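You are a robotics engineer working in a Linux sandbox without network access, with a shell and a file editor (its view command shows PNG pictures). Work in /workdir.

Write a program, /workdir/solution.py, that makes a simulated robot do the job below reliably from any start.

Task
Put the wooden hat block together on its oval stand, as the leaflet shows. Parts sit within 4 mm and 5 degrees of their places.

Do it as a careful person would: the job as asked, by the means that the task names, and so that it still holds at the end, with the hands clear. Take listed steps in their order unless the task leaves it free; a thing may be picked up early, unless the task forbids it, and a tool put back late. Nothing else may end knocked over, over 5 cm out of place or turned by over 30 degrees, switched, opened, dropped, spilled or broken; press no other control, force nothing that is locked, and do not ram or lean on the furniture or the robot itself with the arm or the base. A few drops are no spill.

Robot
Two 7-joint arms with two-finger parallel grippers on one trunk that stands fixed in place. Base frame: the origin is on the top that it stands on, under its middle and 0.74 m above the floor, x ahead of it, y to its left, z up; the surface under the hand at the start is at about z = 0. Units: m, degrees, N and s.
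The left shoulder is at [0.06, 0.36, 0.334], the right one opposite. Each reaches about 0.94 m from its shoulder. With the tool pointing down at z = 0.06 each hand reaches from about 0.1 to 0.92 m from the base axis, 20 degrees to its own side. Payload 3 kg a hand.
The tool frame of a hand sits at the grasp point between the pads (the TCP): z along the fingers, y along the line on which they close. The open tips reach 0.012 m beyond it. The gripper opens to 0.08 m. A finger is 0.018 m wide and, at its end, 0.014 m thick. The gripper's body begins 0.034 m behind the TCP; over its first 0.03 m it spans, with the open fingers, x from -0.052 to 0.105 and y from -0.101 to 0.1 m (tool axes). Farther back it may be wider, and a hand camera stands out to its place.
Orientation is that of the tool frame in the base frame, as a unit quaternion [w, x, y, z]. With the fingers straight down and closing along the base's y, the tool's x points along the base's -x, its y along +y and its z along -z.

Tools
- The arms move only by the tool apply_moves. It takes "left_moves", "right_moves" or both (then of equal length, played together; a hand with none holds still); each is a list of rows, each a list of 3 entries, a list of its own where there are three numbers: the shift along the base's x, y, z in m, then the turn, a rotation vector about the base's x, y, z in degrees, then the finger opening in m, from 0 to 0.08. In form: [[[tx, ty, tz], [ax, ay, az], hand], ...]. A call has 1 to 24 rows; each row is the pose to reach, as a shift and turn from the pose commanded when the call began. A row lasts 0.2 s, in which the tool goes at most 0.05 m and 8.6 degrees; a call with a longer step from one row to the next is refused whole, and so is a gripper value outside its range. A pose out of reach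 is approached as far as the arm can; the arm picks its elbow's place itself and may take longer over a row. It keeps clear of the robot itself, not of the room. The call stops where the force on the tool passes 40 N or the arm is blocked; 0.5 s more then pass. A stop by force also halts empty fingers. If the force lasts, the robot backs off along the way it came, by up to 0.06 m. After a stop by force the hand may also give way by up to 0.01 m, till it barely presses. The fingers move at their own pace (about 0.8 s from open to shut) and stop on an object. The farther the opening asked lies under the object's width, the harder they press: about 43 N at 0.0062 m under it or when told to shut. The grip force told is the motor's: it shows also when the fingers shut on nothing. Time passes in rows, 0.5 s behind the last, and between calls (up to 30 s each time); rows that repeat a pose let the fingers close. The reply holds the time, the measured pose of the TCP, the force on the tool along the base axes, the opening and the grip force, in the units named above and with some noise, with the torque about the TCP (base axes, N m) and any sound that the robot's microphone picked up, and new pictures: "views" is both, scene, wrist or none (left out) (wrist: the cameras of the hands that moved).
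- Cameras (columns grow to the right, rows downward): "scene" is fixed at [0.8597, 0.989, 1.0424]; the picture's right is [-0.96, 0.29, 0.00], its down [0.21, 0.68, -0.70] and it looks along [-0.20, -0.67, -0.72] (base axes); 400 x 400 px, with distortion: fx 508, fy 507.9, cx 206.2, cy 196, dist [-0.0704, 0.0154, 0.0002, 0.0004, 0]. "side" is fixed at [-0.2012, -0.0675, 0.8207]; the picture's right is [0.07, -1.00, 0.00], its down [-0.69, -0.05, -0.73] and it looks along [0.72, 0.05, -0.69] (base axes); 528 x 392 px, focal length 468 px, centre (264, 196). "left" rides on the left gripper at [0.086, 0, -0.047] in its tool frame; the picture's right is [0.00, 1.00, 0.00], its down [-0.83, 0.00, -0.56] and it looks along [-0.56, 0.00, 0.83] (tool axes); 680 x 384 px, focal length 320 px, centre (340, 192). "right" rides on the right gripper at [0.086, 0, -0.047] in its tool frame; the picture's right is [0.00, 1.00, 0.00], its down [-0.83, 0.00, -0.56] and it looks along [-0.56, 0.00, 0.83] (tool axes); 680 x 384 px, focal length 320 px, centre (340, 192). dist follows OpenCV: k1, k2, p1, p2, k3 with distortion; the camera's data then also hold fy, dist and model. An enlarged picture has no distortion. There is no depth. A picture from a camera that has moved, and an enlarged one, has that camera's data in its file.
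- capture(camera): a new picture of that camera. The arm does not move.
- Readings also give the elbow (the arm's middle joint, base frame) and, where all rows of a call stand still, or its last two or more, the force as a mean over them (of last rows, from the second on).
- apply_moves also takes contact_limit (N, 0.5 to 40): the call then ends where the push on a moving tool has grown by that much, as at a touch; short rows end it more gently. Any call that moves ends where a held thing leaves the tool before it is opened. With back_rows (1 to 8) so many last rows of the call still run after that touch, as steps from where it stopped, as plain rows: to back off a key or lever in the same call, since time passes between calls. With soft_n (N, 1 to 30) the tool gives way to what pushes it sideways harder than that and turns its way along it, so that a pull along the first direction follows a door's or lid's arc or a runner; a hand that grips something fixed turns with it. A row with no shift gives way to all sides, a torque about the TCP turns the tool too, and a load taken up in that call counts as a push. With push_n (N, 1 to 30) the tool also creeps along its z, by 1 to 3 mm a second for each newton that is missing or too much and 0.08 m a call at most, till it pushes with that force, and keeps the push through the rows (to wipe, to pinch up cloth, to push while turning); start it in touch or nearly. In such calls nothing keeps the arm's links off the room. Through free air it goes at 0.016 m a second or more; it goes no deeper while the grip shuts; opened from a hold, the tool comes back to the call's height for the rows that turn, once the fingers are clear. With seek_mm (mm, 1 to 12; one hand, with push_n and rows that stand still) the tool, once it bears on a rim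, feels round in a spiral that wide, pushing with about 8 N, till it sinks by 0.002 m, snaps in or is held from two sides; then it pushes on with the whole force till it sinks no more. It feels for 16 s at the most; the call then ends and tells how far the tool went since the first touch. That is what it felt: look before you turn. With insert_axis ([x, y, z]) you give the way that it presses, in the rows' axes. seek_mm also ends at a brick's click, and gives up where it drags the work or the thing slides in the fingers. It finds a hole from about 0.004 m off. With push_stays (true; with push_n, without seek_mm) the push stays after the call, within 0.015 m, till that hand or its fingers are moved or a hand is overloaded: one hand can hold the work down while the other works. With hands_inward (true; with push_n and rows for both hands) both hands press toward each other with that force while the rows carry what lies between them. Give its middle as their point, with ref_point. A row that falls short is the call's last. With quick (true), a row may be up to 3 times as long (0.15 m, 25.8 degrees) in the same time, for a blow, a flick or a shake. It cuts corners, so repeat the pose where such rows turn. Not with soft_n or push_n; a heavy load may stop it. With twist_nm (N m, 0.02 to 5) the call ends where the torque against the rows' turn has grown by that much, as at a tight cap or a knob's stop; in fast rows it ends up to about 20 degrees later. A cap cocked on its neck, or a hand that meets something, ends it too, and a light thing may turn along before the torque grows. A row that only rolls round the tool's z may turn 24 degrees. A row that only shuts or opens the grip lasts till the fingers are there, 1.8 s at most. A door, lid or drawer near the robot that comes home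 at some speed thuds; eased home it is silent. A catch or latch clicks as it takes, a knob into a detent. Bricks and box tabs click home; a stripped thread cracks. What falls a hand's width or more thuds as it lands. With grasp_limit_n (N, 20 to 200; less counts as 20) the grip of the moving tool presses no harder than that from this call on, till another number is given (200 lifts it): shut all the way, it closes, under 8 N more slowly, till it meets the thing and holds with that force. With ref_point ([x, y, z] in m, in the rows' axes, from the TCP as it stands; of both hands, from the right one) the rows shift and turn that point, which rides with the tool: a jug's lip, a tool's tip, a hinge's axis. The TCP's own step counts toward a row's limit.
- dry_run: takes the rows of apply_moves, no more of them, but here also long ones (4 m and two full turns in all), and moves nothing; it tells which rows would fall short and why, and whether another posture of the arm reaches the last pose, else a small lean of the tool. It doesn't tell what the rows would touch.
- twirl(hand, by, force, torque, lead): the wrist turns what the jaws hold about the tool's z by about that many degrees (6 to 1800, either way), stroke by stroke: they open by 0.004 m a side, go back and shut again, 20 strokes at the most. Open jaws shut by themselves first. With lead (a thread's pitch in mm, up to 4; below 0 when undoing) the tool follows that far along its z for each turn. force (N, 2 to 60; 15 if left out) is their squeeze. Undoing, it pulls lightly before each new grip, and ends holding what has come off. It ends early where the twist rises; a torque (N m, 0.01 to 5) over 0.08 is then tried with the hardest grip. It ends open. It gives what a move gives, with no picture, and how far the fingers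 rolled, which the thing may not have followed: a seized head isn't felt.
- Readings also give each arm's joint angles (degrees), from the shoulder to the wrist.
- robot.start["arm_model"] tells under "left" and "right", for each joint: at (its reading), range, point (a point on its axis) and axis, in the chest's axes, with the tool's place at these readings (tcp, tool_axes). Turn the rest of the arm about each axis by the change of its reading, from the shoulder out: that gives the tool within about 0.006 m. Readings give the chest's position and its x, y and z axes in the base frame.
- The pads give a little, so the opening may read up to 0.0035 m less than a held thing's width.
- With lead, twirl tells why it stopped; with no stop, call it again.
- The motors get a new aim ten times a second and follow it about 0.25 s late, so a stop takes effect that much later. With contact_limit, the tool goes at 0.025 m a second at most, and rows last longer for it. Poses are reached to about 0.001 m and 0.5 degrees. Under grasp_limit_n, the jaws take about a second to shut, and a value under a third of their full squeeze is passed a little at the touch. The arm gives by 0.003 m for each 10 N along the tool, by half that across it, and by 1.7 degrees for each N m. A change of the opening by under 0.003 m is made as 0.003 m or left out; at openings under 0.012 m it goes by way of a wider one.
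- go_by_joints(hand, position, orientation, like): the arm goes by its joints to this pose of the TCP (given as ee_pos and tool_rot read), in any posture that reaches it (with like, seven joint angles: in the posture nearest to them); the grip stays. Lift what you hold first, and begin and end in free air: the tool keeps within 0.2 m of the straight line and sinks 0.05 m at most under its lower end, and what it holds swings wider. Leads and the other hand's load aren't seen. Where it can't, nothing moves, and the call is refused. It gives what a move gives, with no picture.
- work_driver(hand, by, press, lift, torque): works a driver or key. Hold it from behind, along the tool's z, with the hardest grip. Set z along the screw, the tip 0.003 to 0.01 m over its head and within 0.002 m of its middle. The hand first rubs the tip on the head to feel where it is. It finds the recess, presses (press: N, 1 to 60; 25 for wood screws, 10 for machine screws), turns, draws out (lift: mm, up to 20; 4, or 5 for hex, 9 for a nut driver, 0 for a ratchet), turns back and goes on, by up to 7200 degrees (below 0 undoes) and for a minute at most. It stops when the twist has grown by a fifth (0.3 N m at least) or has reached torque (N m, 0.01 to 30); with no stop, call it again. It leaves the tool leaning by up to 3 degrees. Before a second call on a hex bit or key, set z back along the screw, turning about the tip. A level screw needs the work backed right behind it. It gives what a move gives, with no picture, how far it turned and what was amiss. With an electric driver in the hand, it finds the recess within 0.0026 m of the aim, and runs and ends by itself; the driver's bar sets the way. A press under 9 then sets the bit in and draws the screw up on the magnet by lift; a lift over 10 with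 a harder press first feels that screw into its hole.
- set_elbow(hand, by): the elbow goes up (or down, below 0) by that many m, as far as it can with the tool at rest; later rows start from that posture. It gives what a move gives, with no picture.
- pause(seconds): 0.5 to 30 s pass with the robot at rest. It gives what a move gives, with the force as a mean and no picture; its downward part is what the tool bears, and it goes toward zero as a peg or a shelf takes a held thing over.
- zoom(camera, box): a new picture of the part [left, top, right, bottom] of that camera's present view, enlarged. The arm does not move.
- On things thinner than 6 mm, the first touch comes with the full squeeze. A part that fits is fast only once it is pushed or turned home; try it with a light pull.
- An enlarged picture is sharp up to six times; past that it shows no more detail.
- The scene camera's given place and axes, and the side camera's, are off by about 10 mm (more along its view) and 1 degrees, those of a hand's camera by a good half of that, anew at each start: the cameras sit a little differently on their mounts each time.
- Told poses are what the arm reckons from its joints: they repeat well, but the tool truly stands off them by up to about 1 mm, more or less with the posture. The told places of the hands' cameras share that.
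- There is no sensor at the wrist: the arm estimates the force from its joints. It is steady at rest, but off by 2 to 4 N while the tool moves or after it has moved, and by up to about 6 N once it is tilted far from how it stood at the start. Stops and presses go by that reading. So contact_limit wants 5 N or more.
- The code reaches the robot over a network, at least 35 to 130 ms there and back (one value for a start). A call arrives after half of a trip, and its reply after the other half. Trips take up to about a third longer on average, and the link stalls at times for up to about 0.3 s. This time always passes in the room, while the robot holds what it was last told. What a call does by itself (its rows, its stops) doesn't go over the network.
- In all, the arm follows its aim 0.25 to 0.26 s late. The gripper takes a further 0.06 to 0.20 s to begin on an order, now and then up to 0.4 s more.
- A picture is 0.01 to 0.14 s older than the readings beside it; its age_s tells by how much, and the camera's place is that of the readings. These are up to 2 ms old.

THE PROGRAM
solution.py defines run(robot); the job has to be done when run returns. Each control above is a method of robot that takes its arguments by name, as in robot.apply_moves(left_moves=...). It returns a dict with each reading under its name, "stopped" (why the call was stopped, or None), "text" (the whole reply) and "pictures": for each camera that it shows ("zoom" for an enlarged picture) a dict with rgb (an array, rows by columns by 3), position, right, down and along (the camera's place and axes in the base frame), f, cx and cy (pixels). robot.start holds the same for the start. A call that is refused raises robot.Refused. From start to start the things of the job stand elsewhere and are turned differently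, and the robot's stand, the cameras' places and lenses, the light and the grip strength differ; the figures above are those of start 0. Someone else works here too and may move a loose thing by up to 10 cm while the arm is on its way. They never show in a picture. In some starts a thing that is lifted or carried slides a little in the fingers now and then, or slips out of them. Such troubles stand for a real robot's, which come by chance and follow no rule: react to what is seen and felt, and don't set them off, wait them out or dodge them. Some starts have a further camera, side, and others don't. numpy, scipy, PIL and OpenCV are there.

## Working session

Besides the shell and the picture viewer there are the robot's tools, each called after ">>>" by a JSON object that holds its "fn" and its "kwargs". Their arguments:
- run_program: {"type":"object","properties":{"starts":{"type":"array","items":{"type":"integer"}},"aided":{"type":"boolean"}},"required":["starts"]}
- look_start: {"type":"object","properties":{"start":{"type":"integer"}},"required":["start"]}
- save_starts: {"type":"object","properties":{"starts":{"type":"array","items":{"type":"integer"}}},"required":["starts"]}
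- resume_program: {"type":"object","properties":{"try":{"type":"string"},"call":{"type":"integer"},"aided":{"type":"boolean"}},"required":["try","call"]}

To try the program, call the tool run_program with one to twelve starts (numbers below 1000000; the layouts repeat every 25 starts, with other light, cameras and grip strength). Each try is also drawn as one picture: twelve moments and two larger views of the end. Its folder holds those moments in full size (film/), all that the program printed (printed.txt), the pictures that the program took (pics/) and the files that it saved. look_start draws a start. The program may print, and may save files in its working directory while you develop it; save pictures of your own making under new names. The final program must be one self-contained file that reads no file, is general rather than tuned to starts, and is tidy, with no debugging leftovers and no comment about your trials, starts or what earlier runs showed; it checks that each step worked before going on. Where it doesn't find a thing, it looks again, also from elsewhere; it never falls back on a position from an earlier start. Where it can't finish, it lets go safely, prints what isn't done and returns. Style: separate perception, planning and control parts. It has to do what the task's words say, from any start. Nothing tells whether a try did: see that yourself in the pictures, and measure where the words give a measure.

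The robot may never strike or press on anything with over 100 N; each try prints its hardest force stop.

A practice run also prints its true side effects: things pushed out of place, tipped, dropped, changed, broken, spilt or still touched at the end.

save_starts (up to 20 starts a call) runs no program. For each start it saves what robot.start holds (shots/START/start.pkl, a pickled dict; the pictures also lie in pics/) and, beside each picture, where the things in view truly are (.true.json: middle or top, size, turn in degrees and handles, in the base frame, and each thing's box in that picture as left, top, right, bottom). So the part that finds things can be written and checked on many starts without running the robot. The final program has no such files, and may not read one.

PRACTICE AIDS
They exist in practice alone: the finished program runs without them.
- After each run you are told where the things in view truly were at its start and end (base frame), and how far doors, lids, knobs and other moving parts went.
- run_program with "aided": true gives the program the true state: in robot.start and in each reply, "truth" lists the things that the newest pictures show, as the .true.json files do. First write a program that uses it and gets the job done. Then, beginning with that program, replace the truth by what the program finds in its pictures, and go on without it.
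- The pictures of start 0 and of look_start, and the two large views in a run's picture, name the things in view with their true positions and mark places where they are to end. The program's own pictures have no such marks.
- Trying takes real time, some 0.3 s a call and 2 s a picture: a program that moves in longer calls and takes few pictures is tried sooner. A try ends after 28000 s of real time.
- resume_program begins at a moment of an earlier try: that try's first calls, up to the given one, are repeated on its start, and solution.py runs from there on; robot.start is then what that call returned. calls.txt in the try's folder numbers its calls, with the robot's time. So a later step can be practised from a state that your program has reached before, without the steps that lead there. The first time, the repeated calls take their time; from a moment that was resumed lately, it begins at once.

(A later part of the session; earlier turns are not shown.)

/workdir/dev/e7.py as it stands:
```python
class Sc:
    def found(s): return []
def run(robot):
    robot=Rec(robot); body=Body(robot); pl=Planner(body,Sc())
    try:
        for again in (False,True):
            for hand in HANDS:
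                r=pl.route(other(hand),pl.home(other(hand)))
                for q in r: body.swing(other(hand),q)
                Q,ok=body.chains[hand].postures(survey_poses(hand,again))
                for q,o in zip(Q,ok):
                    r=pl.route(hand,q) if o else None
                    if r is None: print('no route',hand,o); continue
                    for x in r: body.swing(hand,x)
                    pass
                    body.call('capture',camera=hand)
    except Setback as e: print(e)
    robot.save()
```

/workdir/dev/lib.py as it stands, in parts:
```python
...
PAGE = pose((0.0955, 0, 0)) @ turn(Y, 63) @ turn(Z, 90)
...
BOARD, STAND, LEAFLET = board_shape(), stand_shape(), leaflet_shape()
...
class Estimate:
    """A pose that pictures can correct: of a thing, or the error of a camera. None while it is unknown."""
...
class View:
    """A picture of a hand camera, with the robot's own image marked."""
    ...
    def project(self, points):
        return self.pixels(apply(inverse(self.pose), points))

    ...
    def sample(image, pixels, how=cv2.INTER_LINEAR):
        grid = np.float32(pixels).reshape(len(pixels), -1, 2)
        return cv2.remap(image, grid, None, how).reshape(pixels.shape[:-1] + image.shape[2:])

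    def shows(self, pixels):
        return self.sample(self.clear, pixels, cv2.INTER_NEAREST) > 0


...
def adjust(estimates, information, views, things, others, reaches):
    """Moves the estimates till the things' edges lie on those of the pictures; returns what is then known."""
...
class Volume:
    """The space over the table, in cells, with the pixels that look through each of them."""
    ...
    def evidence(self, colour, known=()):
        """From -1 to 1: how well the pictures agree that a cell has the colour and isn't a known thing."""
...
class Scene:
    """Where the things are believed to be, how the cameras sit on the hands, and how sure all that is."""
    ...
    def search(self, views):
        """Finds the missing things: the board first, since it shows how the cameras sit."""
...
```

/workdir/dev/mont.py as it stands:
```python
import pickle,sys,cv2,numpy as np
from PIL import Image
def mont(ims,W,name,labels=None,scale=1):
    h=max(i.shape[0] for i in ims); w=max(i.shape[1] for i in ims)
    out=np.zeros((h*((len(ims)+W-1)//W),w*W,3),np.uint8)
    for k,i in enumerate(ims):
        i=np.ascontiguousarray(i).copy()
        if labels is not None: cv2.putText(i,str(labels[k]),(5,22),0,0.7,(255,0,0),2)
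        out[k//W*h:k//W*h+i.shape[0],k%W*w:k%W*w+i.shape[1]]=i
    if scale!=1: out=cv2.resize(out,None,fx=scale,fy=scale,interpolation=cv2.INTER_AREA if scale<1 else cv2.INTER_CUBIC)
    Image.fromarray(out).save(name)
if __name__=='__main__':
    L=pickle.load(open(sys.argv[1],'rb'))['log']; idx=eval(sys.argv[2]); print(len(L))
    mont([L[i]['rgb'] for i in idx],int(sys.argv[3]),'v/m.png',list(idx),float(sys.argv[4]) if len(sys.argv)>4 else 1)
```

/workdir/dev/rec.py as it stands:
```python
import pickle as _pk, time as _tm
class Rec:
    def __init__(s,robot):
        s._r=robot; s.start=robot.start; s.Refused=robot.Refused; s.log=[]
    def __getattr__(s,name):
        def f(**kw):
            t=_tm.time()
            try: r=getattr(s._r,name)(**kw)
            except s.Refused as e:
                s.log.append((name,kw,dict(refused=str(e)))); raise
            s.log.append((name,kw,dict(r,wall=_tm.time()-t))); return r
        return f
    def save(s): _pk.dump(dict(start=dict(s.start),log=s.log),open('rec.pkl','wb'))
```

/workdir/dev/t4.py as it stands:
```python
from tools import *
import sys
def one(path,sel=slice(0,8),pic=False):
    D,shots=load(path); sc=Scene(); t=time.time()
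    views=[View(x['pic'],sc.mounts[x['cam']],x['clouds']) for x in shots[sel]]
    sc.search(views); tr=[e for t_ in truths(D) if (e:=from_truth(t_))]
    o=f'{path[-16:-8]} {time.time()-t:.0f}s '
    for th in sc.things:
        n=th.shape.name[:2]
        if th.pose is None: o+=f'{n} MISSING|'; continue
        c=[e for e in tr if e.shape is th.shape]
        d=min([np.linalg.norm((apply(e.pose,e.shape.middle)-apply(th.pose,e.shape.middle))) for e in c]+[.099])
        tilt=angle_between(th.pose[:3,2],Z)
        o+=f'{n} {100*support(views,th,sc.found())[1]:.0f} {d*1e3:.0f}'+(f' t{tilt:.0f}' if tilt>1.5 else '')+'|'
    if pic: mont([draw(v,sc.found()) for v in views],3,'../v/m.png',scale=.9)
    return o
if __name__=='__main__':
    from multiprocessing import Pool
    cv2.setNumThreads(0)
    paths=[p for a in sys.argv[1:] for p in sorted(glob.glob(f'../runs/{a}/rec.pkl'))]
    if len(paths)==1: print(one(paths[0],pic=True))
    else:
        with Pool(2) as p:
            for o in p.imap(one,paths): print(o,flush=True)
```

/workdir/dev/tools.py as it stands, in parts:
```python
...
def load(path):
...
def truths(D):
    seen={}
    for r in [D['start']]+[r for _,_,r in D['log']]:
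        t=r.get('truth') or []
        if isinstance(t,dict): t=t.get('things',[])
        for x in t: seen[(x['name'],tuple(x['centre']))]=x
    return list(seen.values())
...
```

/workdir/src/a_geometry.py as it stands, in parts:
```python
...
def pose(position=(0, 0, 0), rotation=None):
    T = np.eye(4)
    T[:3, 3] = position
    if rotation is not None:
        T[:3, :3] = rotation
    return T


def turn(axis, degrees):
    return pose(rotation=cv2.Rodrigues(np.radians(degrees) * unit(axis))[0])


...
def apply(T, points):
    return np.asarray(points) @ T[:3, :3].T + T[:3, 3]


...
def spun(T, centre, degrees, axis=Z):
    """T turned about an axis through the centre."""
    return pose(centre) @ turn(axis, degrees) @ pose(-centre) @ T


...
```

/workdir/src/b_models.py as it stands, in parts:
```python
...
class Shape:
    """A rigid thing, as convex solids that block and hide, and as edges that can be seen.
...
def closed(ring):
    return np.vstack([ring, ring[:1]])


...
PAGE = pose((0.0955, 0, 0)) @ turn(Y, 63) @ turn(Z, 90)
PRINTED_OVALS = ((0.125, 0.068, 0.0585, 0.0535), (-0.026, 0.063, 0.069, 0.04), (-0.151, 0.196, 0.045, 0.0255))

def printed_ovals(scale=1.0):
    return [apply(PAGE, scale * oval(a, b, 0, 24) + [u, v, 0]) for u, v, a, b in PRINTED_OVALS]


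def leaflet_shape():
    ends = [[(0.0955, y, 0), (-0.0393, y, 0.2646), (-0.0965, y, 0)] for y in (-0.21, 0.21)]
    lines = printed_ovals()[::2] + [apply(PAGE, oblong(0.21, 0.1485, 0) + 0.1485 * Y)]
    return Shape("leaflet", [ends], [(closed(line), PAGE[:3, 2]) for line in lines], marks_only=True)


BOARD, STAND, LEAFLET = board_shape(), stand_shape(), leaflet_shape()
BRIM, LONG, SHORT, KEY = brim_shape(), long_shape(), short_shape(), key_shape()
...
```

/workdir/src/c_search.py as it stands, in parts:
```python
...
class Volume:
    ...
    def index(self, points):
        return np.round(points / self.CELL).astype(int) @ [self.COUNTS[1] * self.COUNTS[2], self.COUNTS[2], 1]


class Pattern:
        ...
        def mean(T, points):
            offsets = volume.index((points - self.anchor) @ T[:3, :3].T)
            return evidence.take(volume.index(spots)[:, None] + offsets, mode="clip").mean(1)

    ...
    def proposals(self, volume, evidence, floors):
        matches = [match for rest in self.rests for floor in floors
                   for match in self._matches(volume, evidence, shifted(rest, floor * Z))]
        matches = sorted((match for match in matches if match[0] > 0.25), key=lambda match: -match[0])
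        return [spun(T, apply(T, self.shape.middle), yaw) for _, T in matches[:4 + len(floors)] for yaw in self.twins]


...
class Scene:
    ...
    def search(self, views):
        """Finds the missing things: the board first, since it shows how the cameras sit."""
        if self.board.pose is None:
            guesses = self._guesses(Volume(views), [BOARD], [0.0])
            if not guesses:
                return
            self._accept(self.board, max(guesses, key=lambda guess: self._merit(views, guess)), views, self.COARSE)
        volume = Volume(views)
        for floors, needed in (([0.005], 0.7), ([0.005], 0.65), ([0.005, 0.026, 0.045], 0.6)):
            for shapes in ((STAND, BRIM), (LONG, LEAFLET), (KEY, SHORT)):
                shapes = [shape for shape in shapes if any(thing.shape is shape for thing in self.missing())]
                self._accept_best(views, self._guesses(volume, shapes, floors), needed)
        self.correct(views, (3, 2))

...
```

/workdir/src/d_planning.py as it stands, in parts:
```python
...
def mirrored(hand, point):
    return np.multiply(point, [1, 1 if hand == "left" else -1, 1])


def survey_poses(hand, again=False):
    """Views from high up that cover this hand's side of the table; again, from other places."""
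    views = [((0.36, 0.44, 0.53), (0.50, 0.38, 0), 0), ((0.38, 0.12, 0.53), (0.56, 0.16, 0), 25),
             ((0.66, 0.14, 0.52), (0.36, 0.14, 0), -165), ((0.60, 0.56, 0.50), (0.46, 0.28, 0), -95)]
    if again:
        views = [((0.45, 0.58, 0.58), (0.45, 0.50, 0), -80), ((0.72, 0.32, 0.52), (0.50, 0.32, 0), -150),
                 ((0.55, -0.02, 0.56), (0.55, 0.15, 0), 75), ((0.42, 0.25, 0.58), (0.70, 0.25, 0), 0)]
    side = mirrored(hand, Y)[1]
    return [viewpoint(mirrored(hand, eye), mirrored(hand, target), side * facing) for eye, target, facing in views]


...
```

View /workdir/v/m.png

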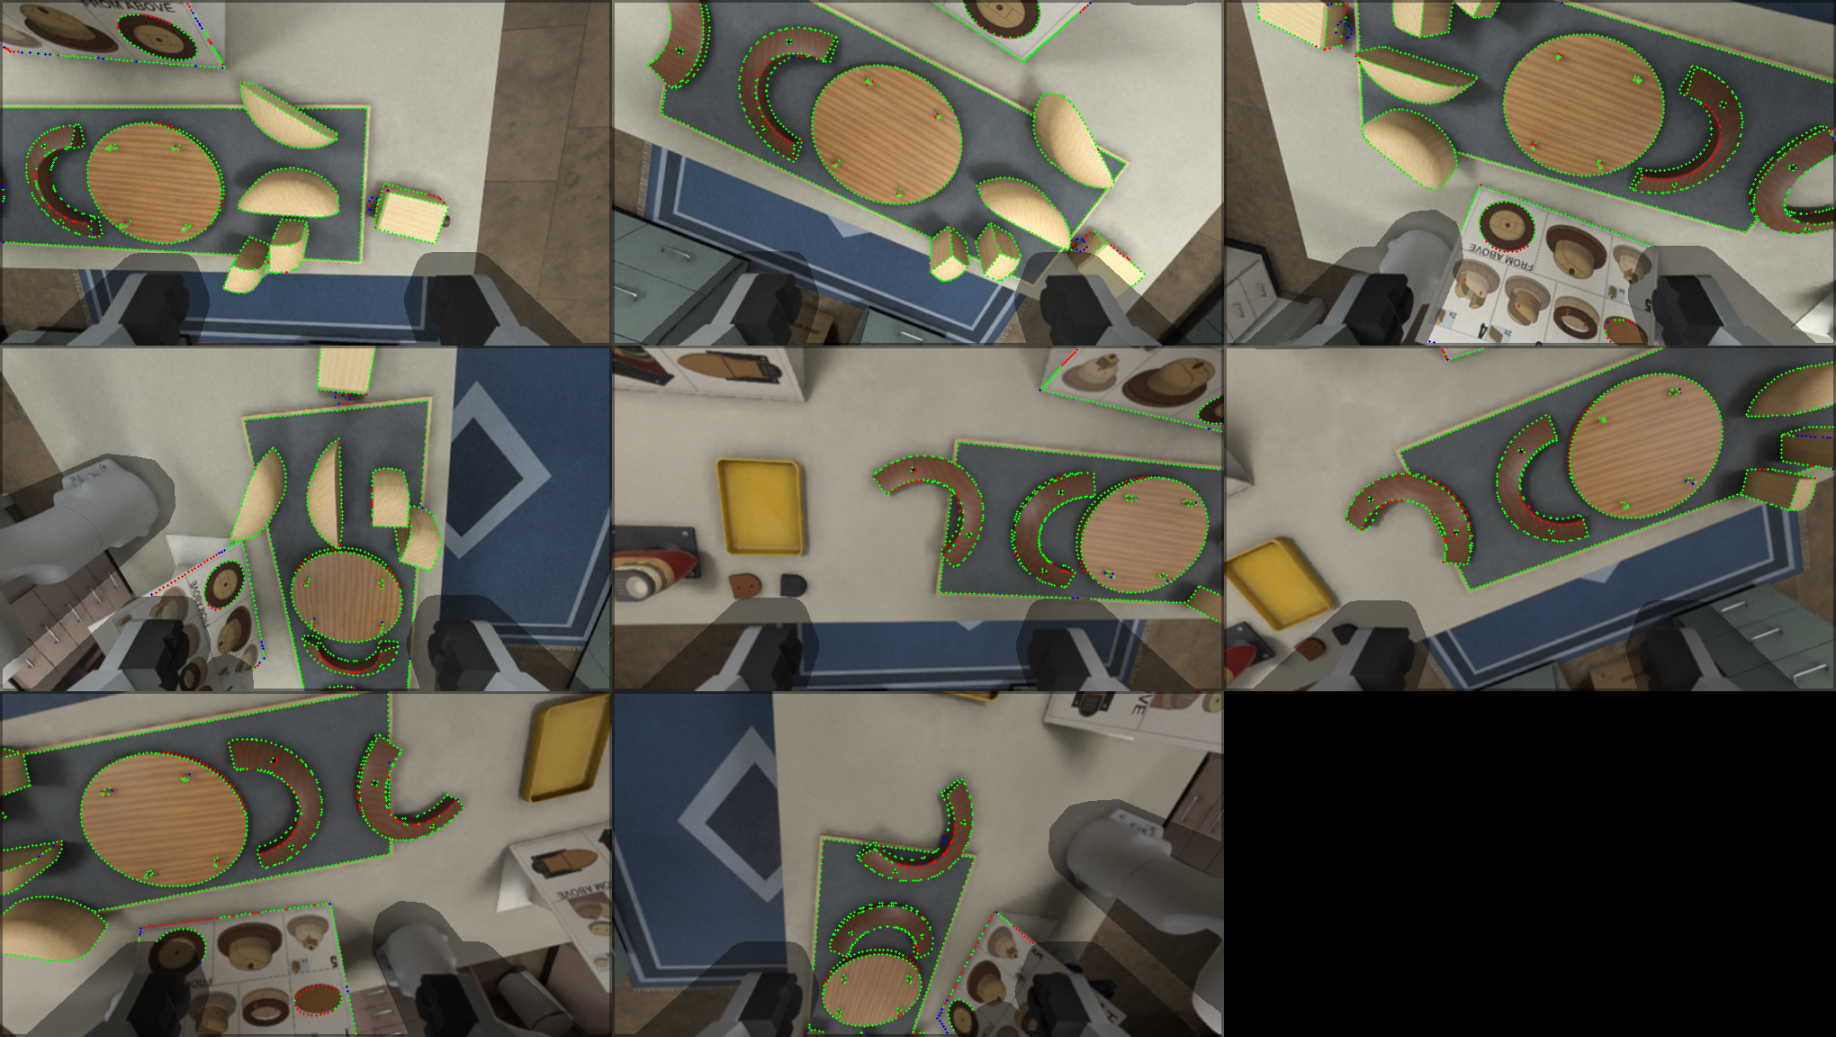

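```bash
cd /workdir/dev; cat > t7.py <<'E'
from tools import *
acc=0;n=0; ims=[]
for s in (1,3,7,9,11):
    D,shots=load(f'../runs/011_start{s}/rec.pkl'); sc=Scene()
    views=[View(x['pic'],sc.mounts[x['cam']],x['clouds']) for x in shots[:8]]
    sc.search(views)
    if s==1:
        V=Volume(views)
        for l in (2,5,7):
            e=V.evidence('pale')[30:130,120:250,l]; ims.append(cv2.resize(np.dstack([np.clip(e,0,1)*255,np.clip(e,0,1)*255,np.clip(-e,0,1)*120]).astype(np.uint8),None,fx=3.5,fy=3.5))
        for i in (0,1,2,3,6,5):
            v=views[i]; m=V.masks[i]; ims.append(cv2.resize(np.uint8(255*np.where(m['pale'][...,None],v.rgb*[1,1,0],v.rgb)*(.5+.5*v.clear[...,None])),None,fx=.7,fy=.7))
    views=[View(x['pic'],sc.mounts[x['cam']],x['clouds']) for x in shots]
    t=[t for t in truths(D) if t['name']=='leaflet' and t['centre'][1]>-.4][0]
    g=Estimate(LEAFLET,pose([*t['centre'][:2],0])@turn(Z,t['yaw']-90))
    adjust([g],np.linalg.inv(sc.ON_TABLE),views,[g],[],(5,3,3))
    u,w=np.meshgrid(np.arange(-.24,.24,.001),np.arange(.32,-.03,-.001)); P=apply(g.pose@PAGE,np.stack([u,w,0*u],-1))
    for i in (2,6,10,14):
        v=views[i]; px=v.project(P); ok=v.shows(px)[...,None]; im=v.sample(v.rgb,px); acc=acc+im*ok; n=n+ok
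a=acc/np.maximum(n,1); g=a[...,1]/np.maximum(cv2.dilate(a[...,1],np.ones((81,81))),.01)
for c in cv2.findContours(np.uint8(g<.62),cv2.RETR_LIST,cv2.CHAIN_APPROX_NONE)[0]:
    if len(c)>120:
        (x,y),(A,B),an=cv2.fitEllipse(c); print(round(x-240,1),round(320-y,1),round(A/2+.5,1),round(B/2+.5,1),round(an))
mont(ims+[np.uint8(np.clip(a*1.4,0,1)*255)],4,'../v/m.png')
E
python t7.py
```

```text
-152.5 46.5 24.6 42.4 93
120.3 57.5 19.5 26.7 128
-27.5 62.3 43.6 69.4 99
125.7 67.3 52.6 58.1 92
-226.6 136.7 16.5 63.1 178
150.0 183.8 28.4 41.8 93
-150.6 192.6 25.2 46.0 94
-50.0 202.2 25.3 44.7 94
49.1 191.0 38.9 43.0 112
8.6 237.1 92.2 264.7 91
```

View /workdir/v/m.png

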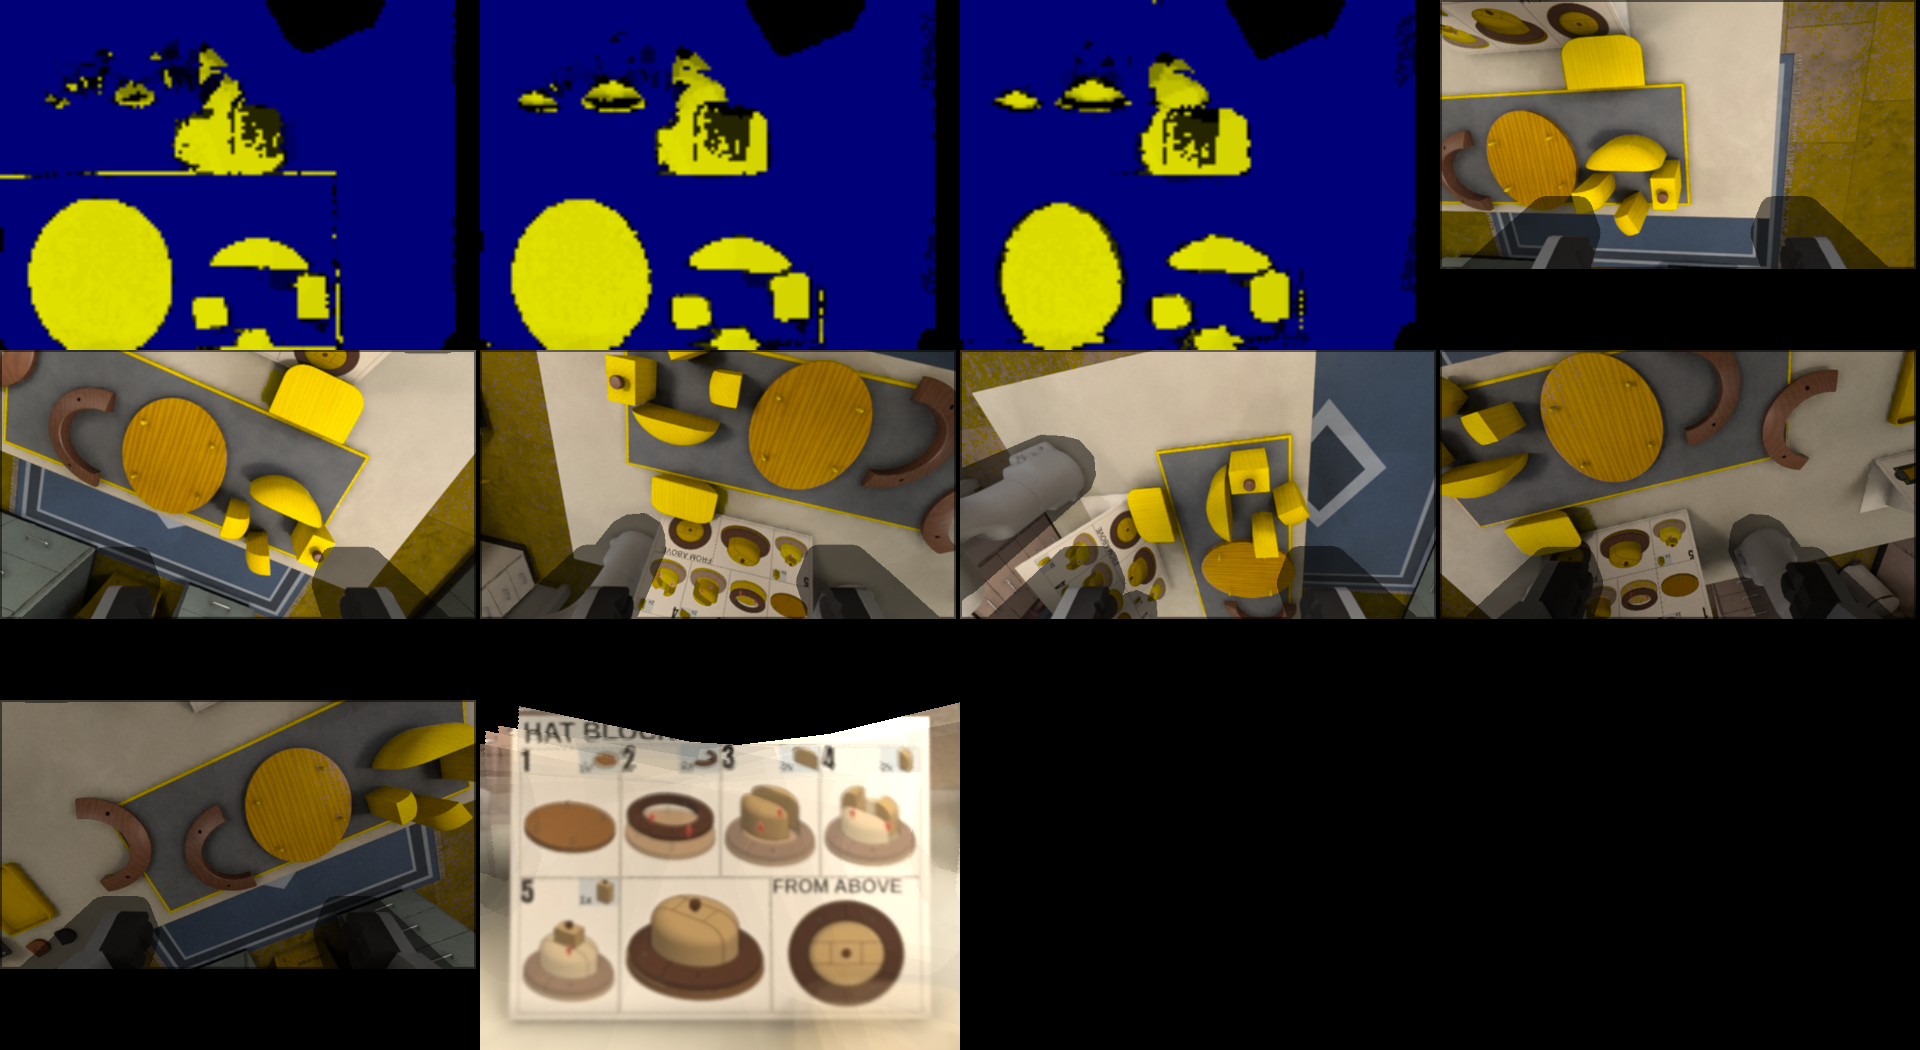

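```bash
cd /workdir; python - <<'E'
s=open('src/b_models.py').read()
s=s.replace("((0.125, 0.068, 0.0585, 0.0535), (-0.026, 0.063, 0.069, 0.04), (-0.151, 0.196, 0.045, 0.0255))","((0.1257, 0.0673, 0.058, 0.0528), (-0.0255, 0.063, 0.0685, 0.042), (-0.1506, 0.193, 0.0455, 0.0252))")
a=s.index("    lines = printed_ovals()[::2]"); b=s.index("BOARD, STAND, LEAFLET =")
s=s[:a]+'''    plan, hat, stand = printed_ovals()
    lines = [closed(plan), closed(printed_ovals(0.625)[0]), hat[12:], closed(stand)]
    return Shape("leaflet", [ends], [(line, PAGE[:3, 2]) for line in lines], marks_only=True)


'''+s[b:]
open('src/b_models.py','w').write(s)
s=open('src/c_search.py').read()
s=s.replace("((STAND, BRIM), (LONG, LEAFLET), (KEY, SHORT))","((STAND, BRIM), (LEAFLET,), (LONG,), (KEY, SHORT))")
s=s.replace("spun(T, apply(T, self.shape.middle), yaw)","spun(T, apply(T, self.inside.mean(0)), yaw)")
open('src/c_search.py','w').write(s)
s=open('src/d_planning.py').read()
a=s.index("    views = [((0.36"); b=s.index('    side = mirrored(hand, Y)')
s=s[:a]+'''    views = [((0.42, 0.46, 0.54), (0.62, 0.42, 0), 0), ((0.38, 0.12, 0.54), (0.58, 0.18, 0), 25),
             ((0.62, 0.16, 0.54), (0.26, 0.16, 0), -165), ((0.56, 0.62, 0.52), (0.48, 0.36, 0), -95)]
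    if again:
        views = [((0.36, 0.50, 0.58), (0.44, 0.36, 0), -60), ((0.72, 0.34, 0.52), (0.40, 0.34, 0), -150),
                 ((0.55, 0.02, 0.56), (0.55, 0.34, 0), 70), ((0.42, 0.25, 0.58), (0.70, 0.25, 0), 0)]
'''+s[b:]
open('src/d_planning.py','w').write(s)
E
python dev/build.py rec.py e7.py; cd dev; export OMP_NUM_THREADS=1 OPENBLAS_NUM_THREADS=1; python t4.py '011_start1' 011_start9 011_start11 011_start0
```

```text
1_start1 9s bo 98 2|le 72 2|st 88 2|br 79 2|br 86 1|lo MISSING|lo 95 3|sh 88 3|sh 91 2|ke 91 2|
1_start9 8s bo 98 1|le 86 2|st 86 2|br 83 2 t4|br 84 2|lo 95 3|lo 97 3|sh 94 3|sh 91 3|ke 87 3 t88|
_start11 8s bo 97 2|le 84 1|st 87 1|br 80 1|br 82 1|lo 95 2 t8|lo 95 2|sh 79 3|sh 92 2|ke 83 2|
1_start0 8s bo 98 3|le 87 99|st 88 1|br 82 1|br 81 2|lo 97 0|lo 98 0|sh 91 1|sh 95 1|ke 84 1 t88|
```

>>> {"fn": "run_program", "kwargs": {"starts": [12,13,15,16,17,19,21,22,23,26], "aided": true}}

```text
start 12: the program ran to its end; ended at 65 s after 36 calls; force stops 0; side effects: none; picture: runs/012_start12/film.png
truly, at the start (base frame, m): oval block stand middle [0.524, 0.081, 0.03], turned 89.0 degrees; brim half middle [0.521, -0.128, 0.026], turned -91.0 degrees; brim half middle [0.564, -0.331, 0.026], turned -78.0 degrees; long crown piece middle [0.357, 0.396, 0.061], turned -133.0 degrees; long crown piece middle [0.485, 0.392, 0.063], turned -90.0 degrees; short crown piece middle [0.65, 0.281, 0.063], turned 168.0 degrees; short crown piece middle [0.618, 0.355, 0.063], turned 86.0 degrees; key piece middle [0.649, 0.484, 0.073], turned 140.0 degrees; hat board middle [0.524, 0.081, 0.006], turned 89.0 degrees
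truly, at the end (base frame, m): oval block stand middle [0.524, 0.081, 0.03], turned 89.0 degrees; brim half middle [0.521, -0.128, 0.026], turned -91.0 degrees; brim half middle [0.564, -0.331, 0.026], turned -78.0 degrees; long crown piece middle [0.357, 0.396, 0.061], turned -133.0 degrees; long crown piece middle [0.485, 0.392, 0.063], turned -90.0 degrees; short crown piece middle [0.65, 0.281, 0.063], turned 168.0 degrees; short crown piece middle [0.618, 0.355, 0.063], turned 86.0 degrees; key piece middle [0.649, 0.484, 0.073], turned 140.0 degrees

start 13: the program ran to its end; ended at 64 s after 36 calls; force stops 0; side effects: none; picture: runs/012_start13/film.png
truly, at the start (base frame, m): oval block stand middle [0.522, -0.115, 0.03], turned 91.0 degrees; brim half middle [0.525, -0.323, 0.026], turned -89.0 degrees; brim half middle [0.518, -0.537, 0.025], turned 36.0 degrees; long crown piece middle [0.377, 0.196, 0.063], turned 117.0 degrees; long crown piece middle [0.503, 0.16, 0.063], turned 89.0 degrees; short crown piece middle [0.659, 0.076, 0.063], turned -81.0 degrees; short crown piece middle [0.608, 0.161, 0.063], turned 88.0 degrees; key piece middle [0.662, 0.252, 0.073], turned 88.0 degrees; hat board middle [0.522, -0.115, 0.006], turned 91.0 degrees
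truly, at the end (base frame, m): oval block stand middle [0.522, -0.115, 0.03], turned 91.0 degrees; brim half middle [0.525, -0.323, 0.026], turned -89.0 degrees; brim half middle [0.518, -0.537, 0.025], turned 36.0 degrees; long crown piece middle [0.377, 0.196, 0.063], turned 117.0 degrees; long crown piece middle [0.503, 0.16, 0.063], turned 89.0 degrees; short crown piece middle [0.659, 0.076, 0.063], turned -81.0 degrees; short crown piece middle [0.608, 0.161, 0.063], turned 88.0 degrees; key piece middle [0.662, 0.252, 0.073], turned 88.0 degrees

start 15: the program ran to its end; ended at 65 s after 36 calls; force stops 0; side effects: none; picture: runs/012_start15/film.png
truly, at the start (base frame, m): oval block stand middle [0.439, -0.007, 0.03], turned 133.0 degrees; brim half middle [0.581, -0.159, 0.026], turned -47.0 degrees; brim half middle [0.757, -0.267, 0.026], turned 114.0 degrees; long crown piece middle [0.164, 0.086, 0.063], turned -24.0 degrees; long crown piece middle [0.24, 0.184, 0.063], turned 131.0 degrees; short crown piece middle [0.412, 0.245, 0.063], turned -53.0 degrees; short crown piece middle [0.346, 0.292, 0.063], turned -98.0 degrees; key piece middle [0.267, 0.376, 0.073], turned -25.0 degrees; hat board middle [0.439, -0.007, 0.006], turned 133.0 degrees; yellow scrap tray middle [0.944, -0.548, 0.013], turned 135.0 degrees; black heel tip middle [1.025, -0.409, 0.005], turned 129.0 degrees
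truly, at the end (base frame, m): oval block stand middle [0.439, -0.007, 0.03], turned 133.0 degrees; brim half middle [0.581, -0.159, 0.026], turned -47.0 degrees; brim half middle [0.757, -0.267, 0.026], turned 114.0 degrees; long crown piece middle [0.164, 0.086, 0.063], turned -24.0 degrees; long crown piece middle [0.24, 0.184, 0.063], turned 131.0 degrees; short crown piece middle [0.412, 0.245, 0.063], turned -53.0 degrees; short crown piece middle [0.346, 0.292, 0.063], turned -98.0 degrees; key piece middle [0.267, 0.376, 0.073], turned -25.0 degrees

start 16: the program ran to its end; ended at 67 s after 36 calls; force stops 0; side effects: none; picture: runs/012_start16/film.png
truly, at the start (base frame, m): oval block stand middle [0.533, 0.076, 0.03], turned 91.0 degrees; brim half middle [0.536, -0.133, 0.026], turned -89.0 degrees; brim half middle [0.538, -0.259, 0.026], turned -89.0 degrees; long crown piece middle [0.351, 0.337, 0.061], turned -177.0 degrees; long crown piece middle [0.515, 0.351, 0.063], turned 89.0 degrees; short crown piece middle [0.587, 0.313, 0.063], turned 172.0 degrees; short crown piece middle [0.672, 0.367, 0.063], turned -119.0 degrees; key piece middle [0.561, 0.588, 0.025], turned 178.0 degrees; hat board middle [0.533, 0.076, 0.006], turned 91.0 degrees; leaflet middle [0.207, -0.024, 0.133], turned 83.0 degrees
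truly, at the end (base frame, m): oval block stand middle [0.533, 0.076, 0.03], turned 91.0 degrees; brim half middle [0.536, -0.133, 0.026], turned -89.0 degrees; brim half middle [0.538, -0.259, 0.026], turned -89.0 degrees; long crown piece middle [0.351, 0.337, 0.061], turned -177.0 degrees; long crown piece middle [0.515, 0.351, 0.063], turned 89.0 degrees; short crown piece middle [0.587, 0.313, 0.063], turned 172.0 degrees; short crown piece middle [0.672, 0.367, 0.063], turned -119.0 degrees; key piece middle [0.561, 0.588, 0.025], turned 178.0 degrees

start 17: the program ran to its end; ended at 65 s after 36 calls; force stops 0; side effects: none; picture: runs/012_start17/film.png
truly, at the start (base frame, m): oval block stand middle [0.536, -0.034, 0.03], turned -5.0 degrees; brim half middle [0.496, -0.241, 0.026], turned -94.0 degrees; brim half middle [0.487, -0.366, 0.026], turned -94.0 degrees; long crown piece middle [0.327, 0.119, 0.052], turned -108.0 degrees; long crown piece middle [0.514, 0.243, 0.063], turned 84.0 degrees; short crown piece middle [0.648, 0.156, 0.063], turned -118.0 degrees; short crown piece middle [0.619, 0.235, 0.063], turned 83.0 degrees; key piece middle [0.638, 0.349, 0.073], turned 69.0 degrees; hat board middle [0.51, -0.033, 0.006], turned 86.0 degrees
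truly, at the end (base frame, m): oval block stand middle [0.536, -0.034, 0.03], turned -5.0 degrees; brim half middle [0.496, -0.241, 0.026], turned -94.0 degrees; brim half middle [0.487, -0.366, 0.026], turned -94.0 degrees; long crown piece middle [0.327, 0.119, 0.052], turned -108.0 degrees; long crown piece middle [0.514, 0.243, 0.063], turned 84.0 degrees; short crown piece middle [0.648, 0.156, 0.063], turned -118.0 degrees; short crown piece middle [0.619, 0.235, 0.063], turned 83.0 degrees; key piece middle [0.638, 0.349, 0.073], turned 69.0 degrees

start 19: the program ran to its end; ended at 65 s after 36 calls; force stops 0; side effects: none; picture: runs/012_start19/film.png
truly, at the start (base frame, m): oval block stand middle [0.532, 0.07, 0.03], turned 91.0 degrees; brim half middle [0.535, -0.139, 0.026], turned -89.0 degrees; brim half middle [0.536, -0.265, 0.026], turned -89.0 degrees; long crown piece middle [0.393, 0.331, 0.063], turned 42.0 degrees; long crown piece middle [0.514, 0.345, 0.063], turned 89.0 degrees; short crown piece middle [0.648, 0.274, 0.063], turned -61.0 degrees; short crown piece middle [0.646, 0.357, 0.063], turned -101.0 degrees; key piece middle [0.586, 0.56, 0.025], turned -35.0 degrees; hat board middle [0.532, 0.07, 0.006], turned 91.0 degrees; leaflet middle [0.167, 0.002, 0.133], turned 89.0 degrees
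truly, at the end (base frame, m): oval block stand middle [0.532, 0.07, 0.03], turned 91.0 degrees; brim half middle [0.535, -0.139, 0.026], turned -89.0 degrees; brim half middle [0.536, -0.265, 0.026], turned -89.0 degrees; long crown piece middle [0.393, 0.331, 0.063], turned 42.0 degrees; long crown piece middle [0.514, 0.345, 0.063], turned 89.0 degrees; short crown piece middle [0.648, 0.274, 0.063], turned -61.0 degrees; short crown piece middle [0.646, 0.357, 0.063], turned -101.0 degrees; key piece middle [0.586, 0.56, 0.025], turned -35.0 degrees

start 21: the program ran to its end; ended at 65 s after 36 calls; force stops 0; side effects: none; picture: runs/012_start21/film.png
truly, at the start (base frame, m): oval block stand middle [0.544, -0.088, 0.03], turned 90.0 degrees; brim half middle [0.544, -0.296, 0.026], turned -90.0 degrees; brim half middle [0.543, -0.422, 0.026], turned -90.0 degrees; long crown piece middle [0.408, 0.215, 0.063], turned 120.0 degrees; long crown piece middle [0.529, 0.187, 0.063], turned 88.0 degrees; short crown piece middle [0.654, 0.111, 0.063], turned -173.0 degrees; short crown piece middle [0.632, 0.22, 0.063], turned 30.0 degrees; key piece middle [0.538, 0.391, 0.025], turned -3.0 degrees; hat board middle [0.544, -0.088, 0.006], turned 90.0 degrees
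truly, at the end (base frame, m): oval block stand middle [0.544, -0.088, 0.03], turned 90.0 degrees; brim half middle [0.544, -0.296, 0.026], turned -90.0 degrees; brim half middle [0.543, -0.422, 0.026], turned -90.0 degrees; long crown piece middle [0.408, 0.215, 0.063], turned 120.0 degrees; long crown piece middle [0.529, 0.187, 0.063], turned 88.0 degrees; short crown piece middle [0.654, 0.111, 0.063], turned -173.0 degrees; short crown piece middle [0.632, 0.22, 0.063], turned 30.0 degrees; key piece middle [0.538, 0.391, 0.025], turned -3.0 degrees

start 22: the program ran to its end; ended at 65 s after 36 calls; force stops 0; side effects: none; picture: runs/012_start22/film.png
truly, at the start (base frame, m): oval block stand middle [0.481, 0.071, 0.03], turned 91.0 degrees; brim half middle [0.486, -0.138, 0.026], turned -89.0 degrees; brim half middle [0.489, -0.264, 0.026], turned -89.0 degrees; long crown piece middle [0.327, 0.36, 0.063], turned -48.0 degrees; long crown piece middle [0.46, 0.345, 0.063], turned 89.0 degrees; short crown piece middle [0.54, 0.265, 0.063], turned 92.0 degrees; short crown piece middle [0.631, 0.27, 0.063], turned -68.0 degrees; key piece middle [0.571, 0.45, 0.073], turned -43.0 degrees; hat board middle [0.481, 0.071, 0.006], turned 91.0 degrees
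truly, at the end (base frame, m): oval block stand middle [0.481, 0.071, 0.03], turned 91.0 degrees; brim half middle [0.486, -0.138, 0.026], turned -89.0 degrees; brim half middle [0.489, -0.264, 0.026], turned -89.0 degrees; long crown piece middle [0.327, 0.36, 0.063], turned -48.0 degrees; long crown piece middle [0.46, 0.345, 0.063], turned 89.0 degrees; short crown piece middle [0.54, 0.265, 0.063], turned 92.0 degrees; short crown piece middle [0.631, 0.27, 0.063], turned -68.0 degrees; key piece middle [0.571, 0.45, 0.073], turned -43.0 degrees

start 23: the program ran to its end; ended at 65 s after 36 calls; force stops 0; side effects: none; picture: runs/012_start23/film.png
truly, at the start (base frame, m): oval block stand middle [0.519, -0.031, 0.03], turned 89.0 degrees; brim half middle [0.517, -0.24, 0.026], turned -91.0 degrees; brim half middle [0.515, -0.366, 0.026], turned -91.0 degrees; long crown piece middle [0.354, 0.28, 0.062], turned -20.0 degrees; long crown piece middle [0.508, 0.244, 0.063], turned 87.0 degrees; short crown piece middle [0.668, 0.189, 0.063], turned -144.0 degrees; short crown piece middle [0.628, 0.272, 0.063], turned -74.0 degrees; key piece middle [0.644, 0.368, 0.073], turned 24.0 degrees; hat board middle [0.519, -0.031, 0.006], turned 89.0 degrees; leaflet middle [0.191, -0.046, 0.133], turned 81.0 degrees
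truly, at the end (base frame, m): oval block stand middle [0.519, -0.031, 0.03], turned 89.0 degrees; brim half middle [0.517, -0.24, 0.026], turned -91.0 degrees; brim half middle [0.515, -0.366, 0.026], turned -91.0 degrees; long crown piece middle [0.354, 0.28, 0.062], turned -20.0 degrees; long crown piece middle [0.508, 0.244, 0.063], turned 87.0 degrees; short crown piece middle [0.668, 0.189, 0.063], turned -144.0 degrees; short crown piece middle [0.628, 0.272, 0.063], turned -74.0 degrees; key piece middle [0.644, 0.368, 0.073], turned 24.0 degrees

start 26: the program ran to its end; ended at 61 s after 36 calls; force stops 0; side effects: none; picture: runs/012_start26/film.png
truly, at the start (base frame, m): oval block stand middle [0.553, -0.012, 0.03], turned 4.0 degrees; brim half middle [0.584, -0.243, 0.026], turned -89.0 degrees; brim half middle [0.463, -0.424, 0.026], turned 74.0 degrees; long crown piece middle [0.319, 0.225, 0.025], turned 91.0 degrees; long crown piece middle [0.511, 0.26, 0.063], turned 89.0 degrees; short crown piece middle [0.611, 0.176, 0.063], turned 95.0 degrees; short crown piece middle [0.673, 0.254, 0.063], turned -62.0 degrees; key piece middle [0.588, 0.351, 0.073], turned -179.0 degrees; hat board middle [0.528, -0.015, 0.006], turned 91.0 degrees
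truly, at the end (base frame, m): oval block stand middle [0.553, -0.012, 0.03], turned 4.0 degrees; brim half middle [0.584, -0.243, 0.026], turned -89.0 degrees; brim half middle [0.463, -0.424, 0.026], turned 74.0 degrees; long crown piece middle [0.319, 0.225, 0.025], turned 91.0 degrees; long crown piece middle [0.511, 0.26, 0.063], turned 89.0 degrees; short crown piece middle [0.611, 0.176, 0.063], turned 95.0 degrees; short crown piece middle [0.673, 0.254, 0.063], turned -62.0 degrees; key piece middle [0.588, 0.351, 0.073], turned -179.0 degrees
```

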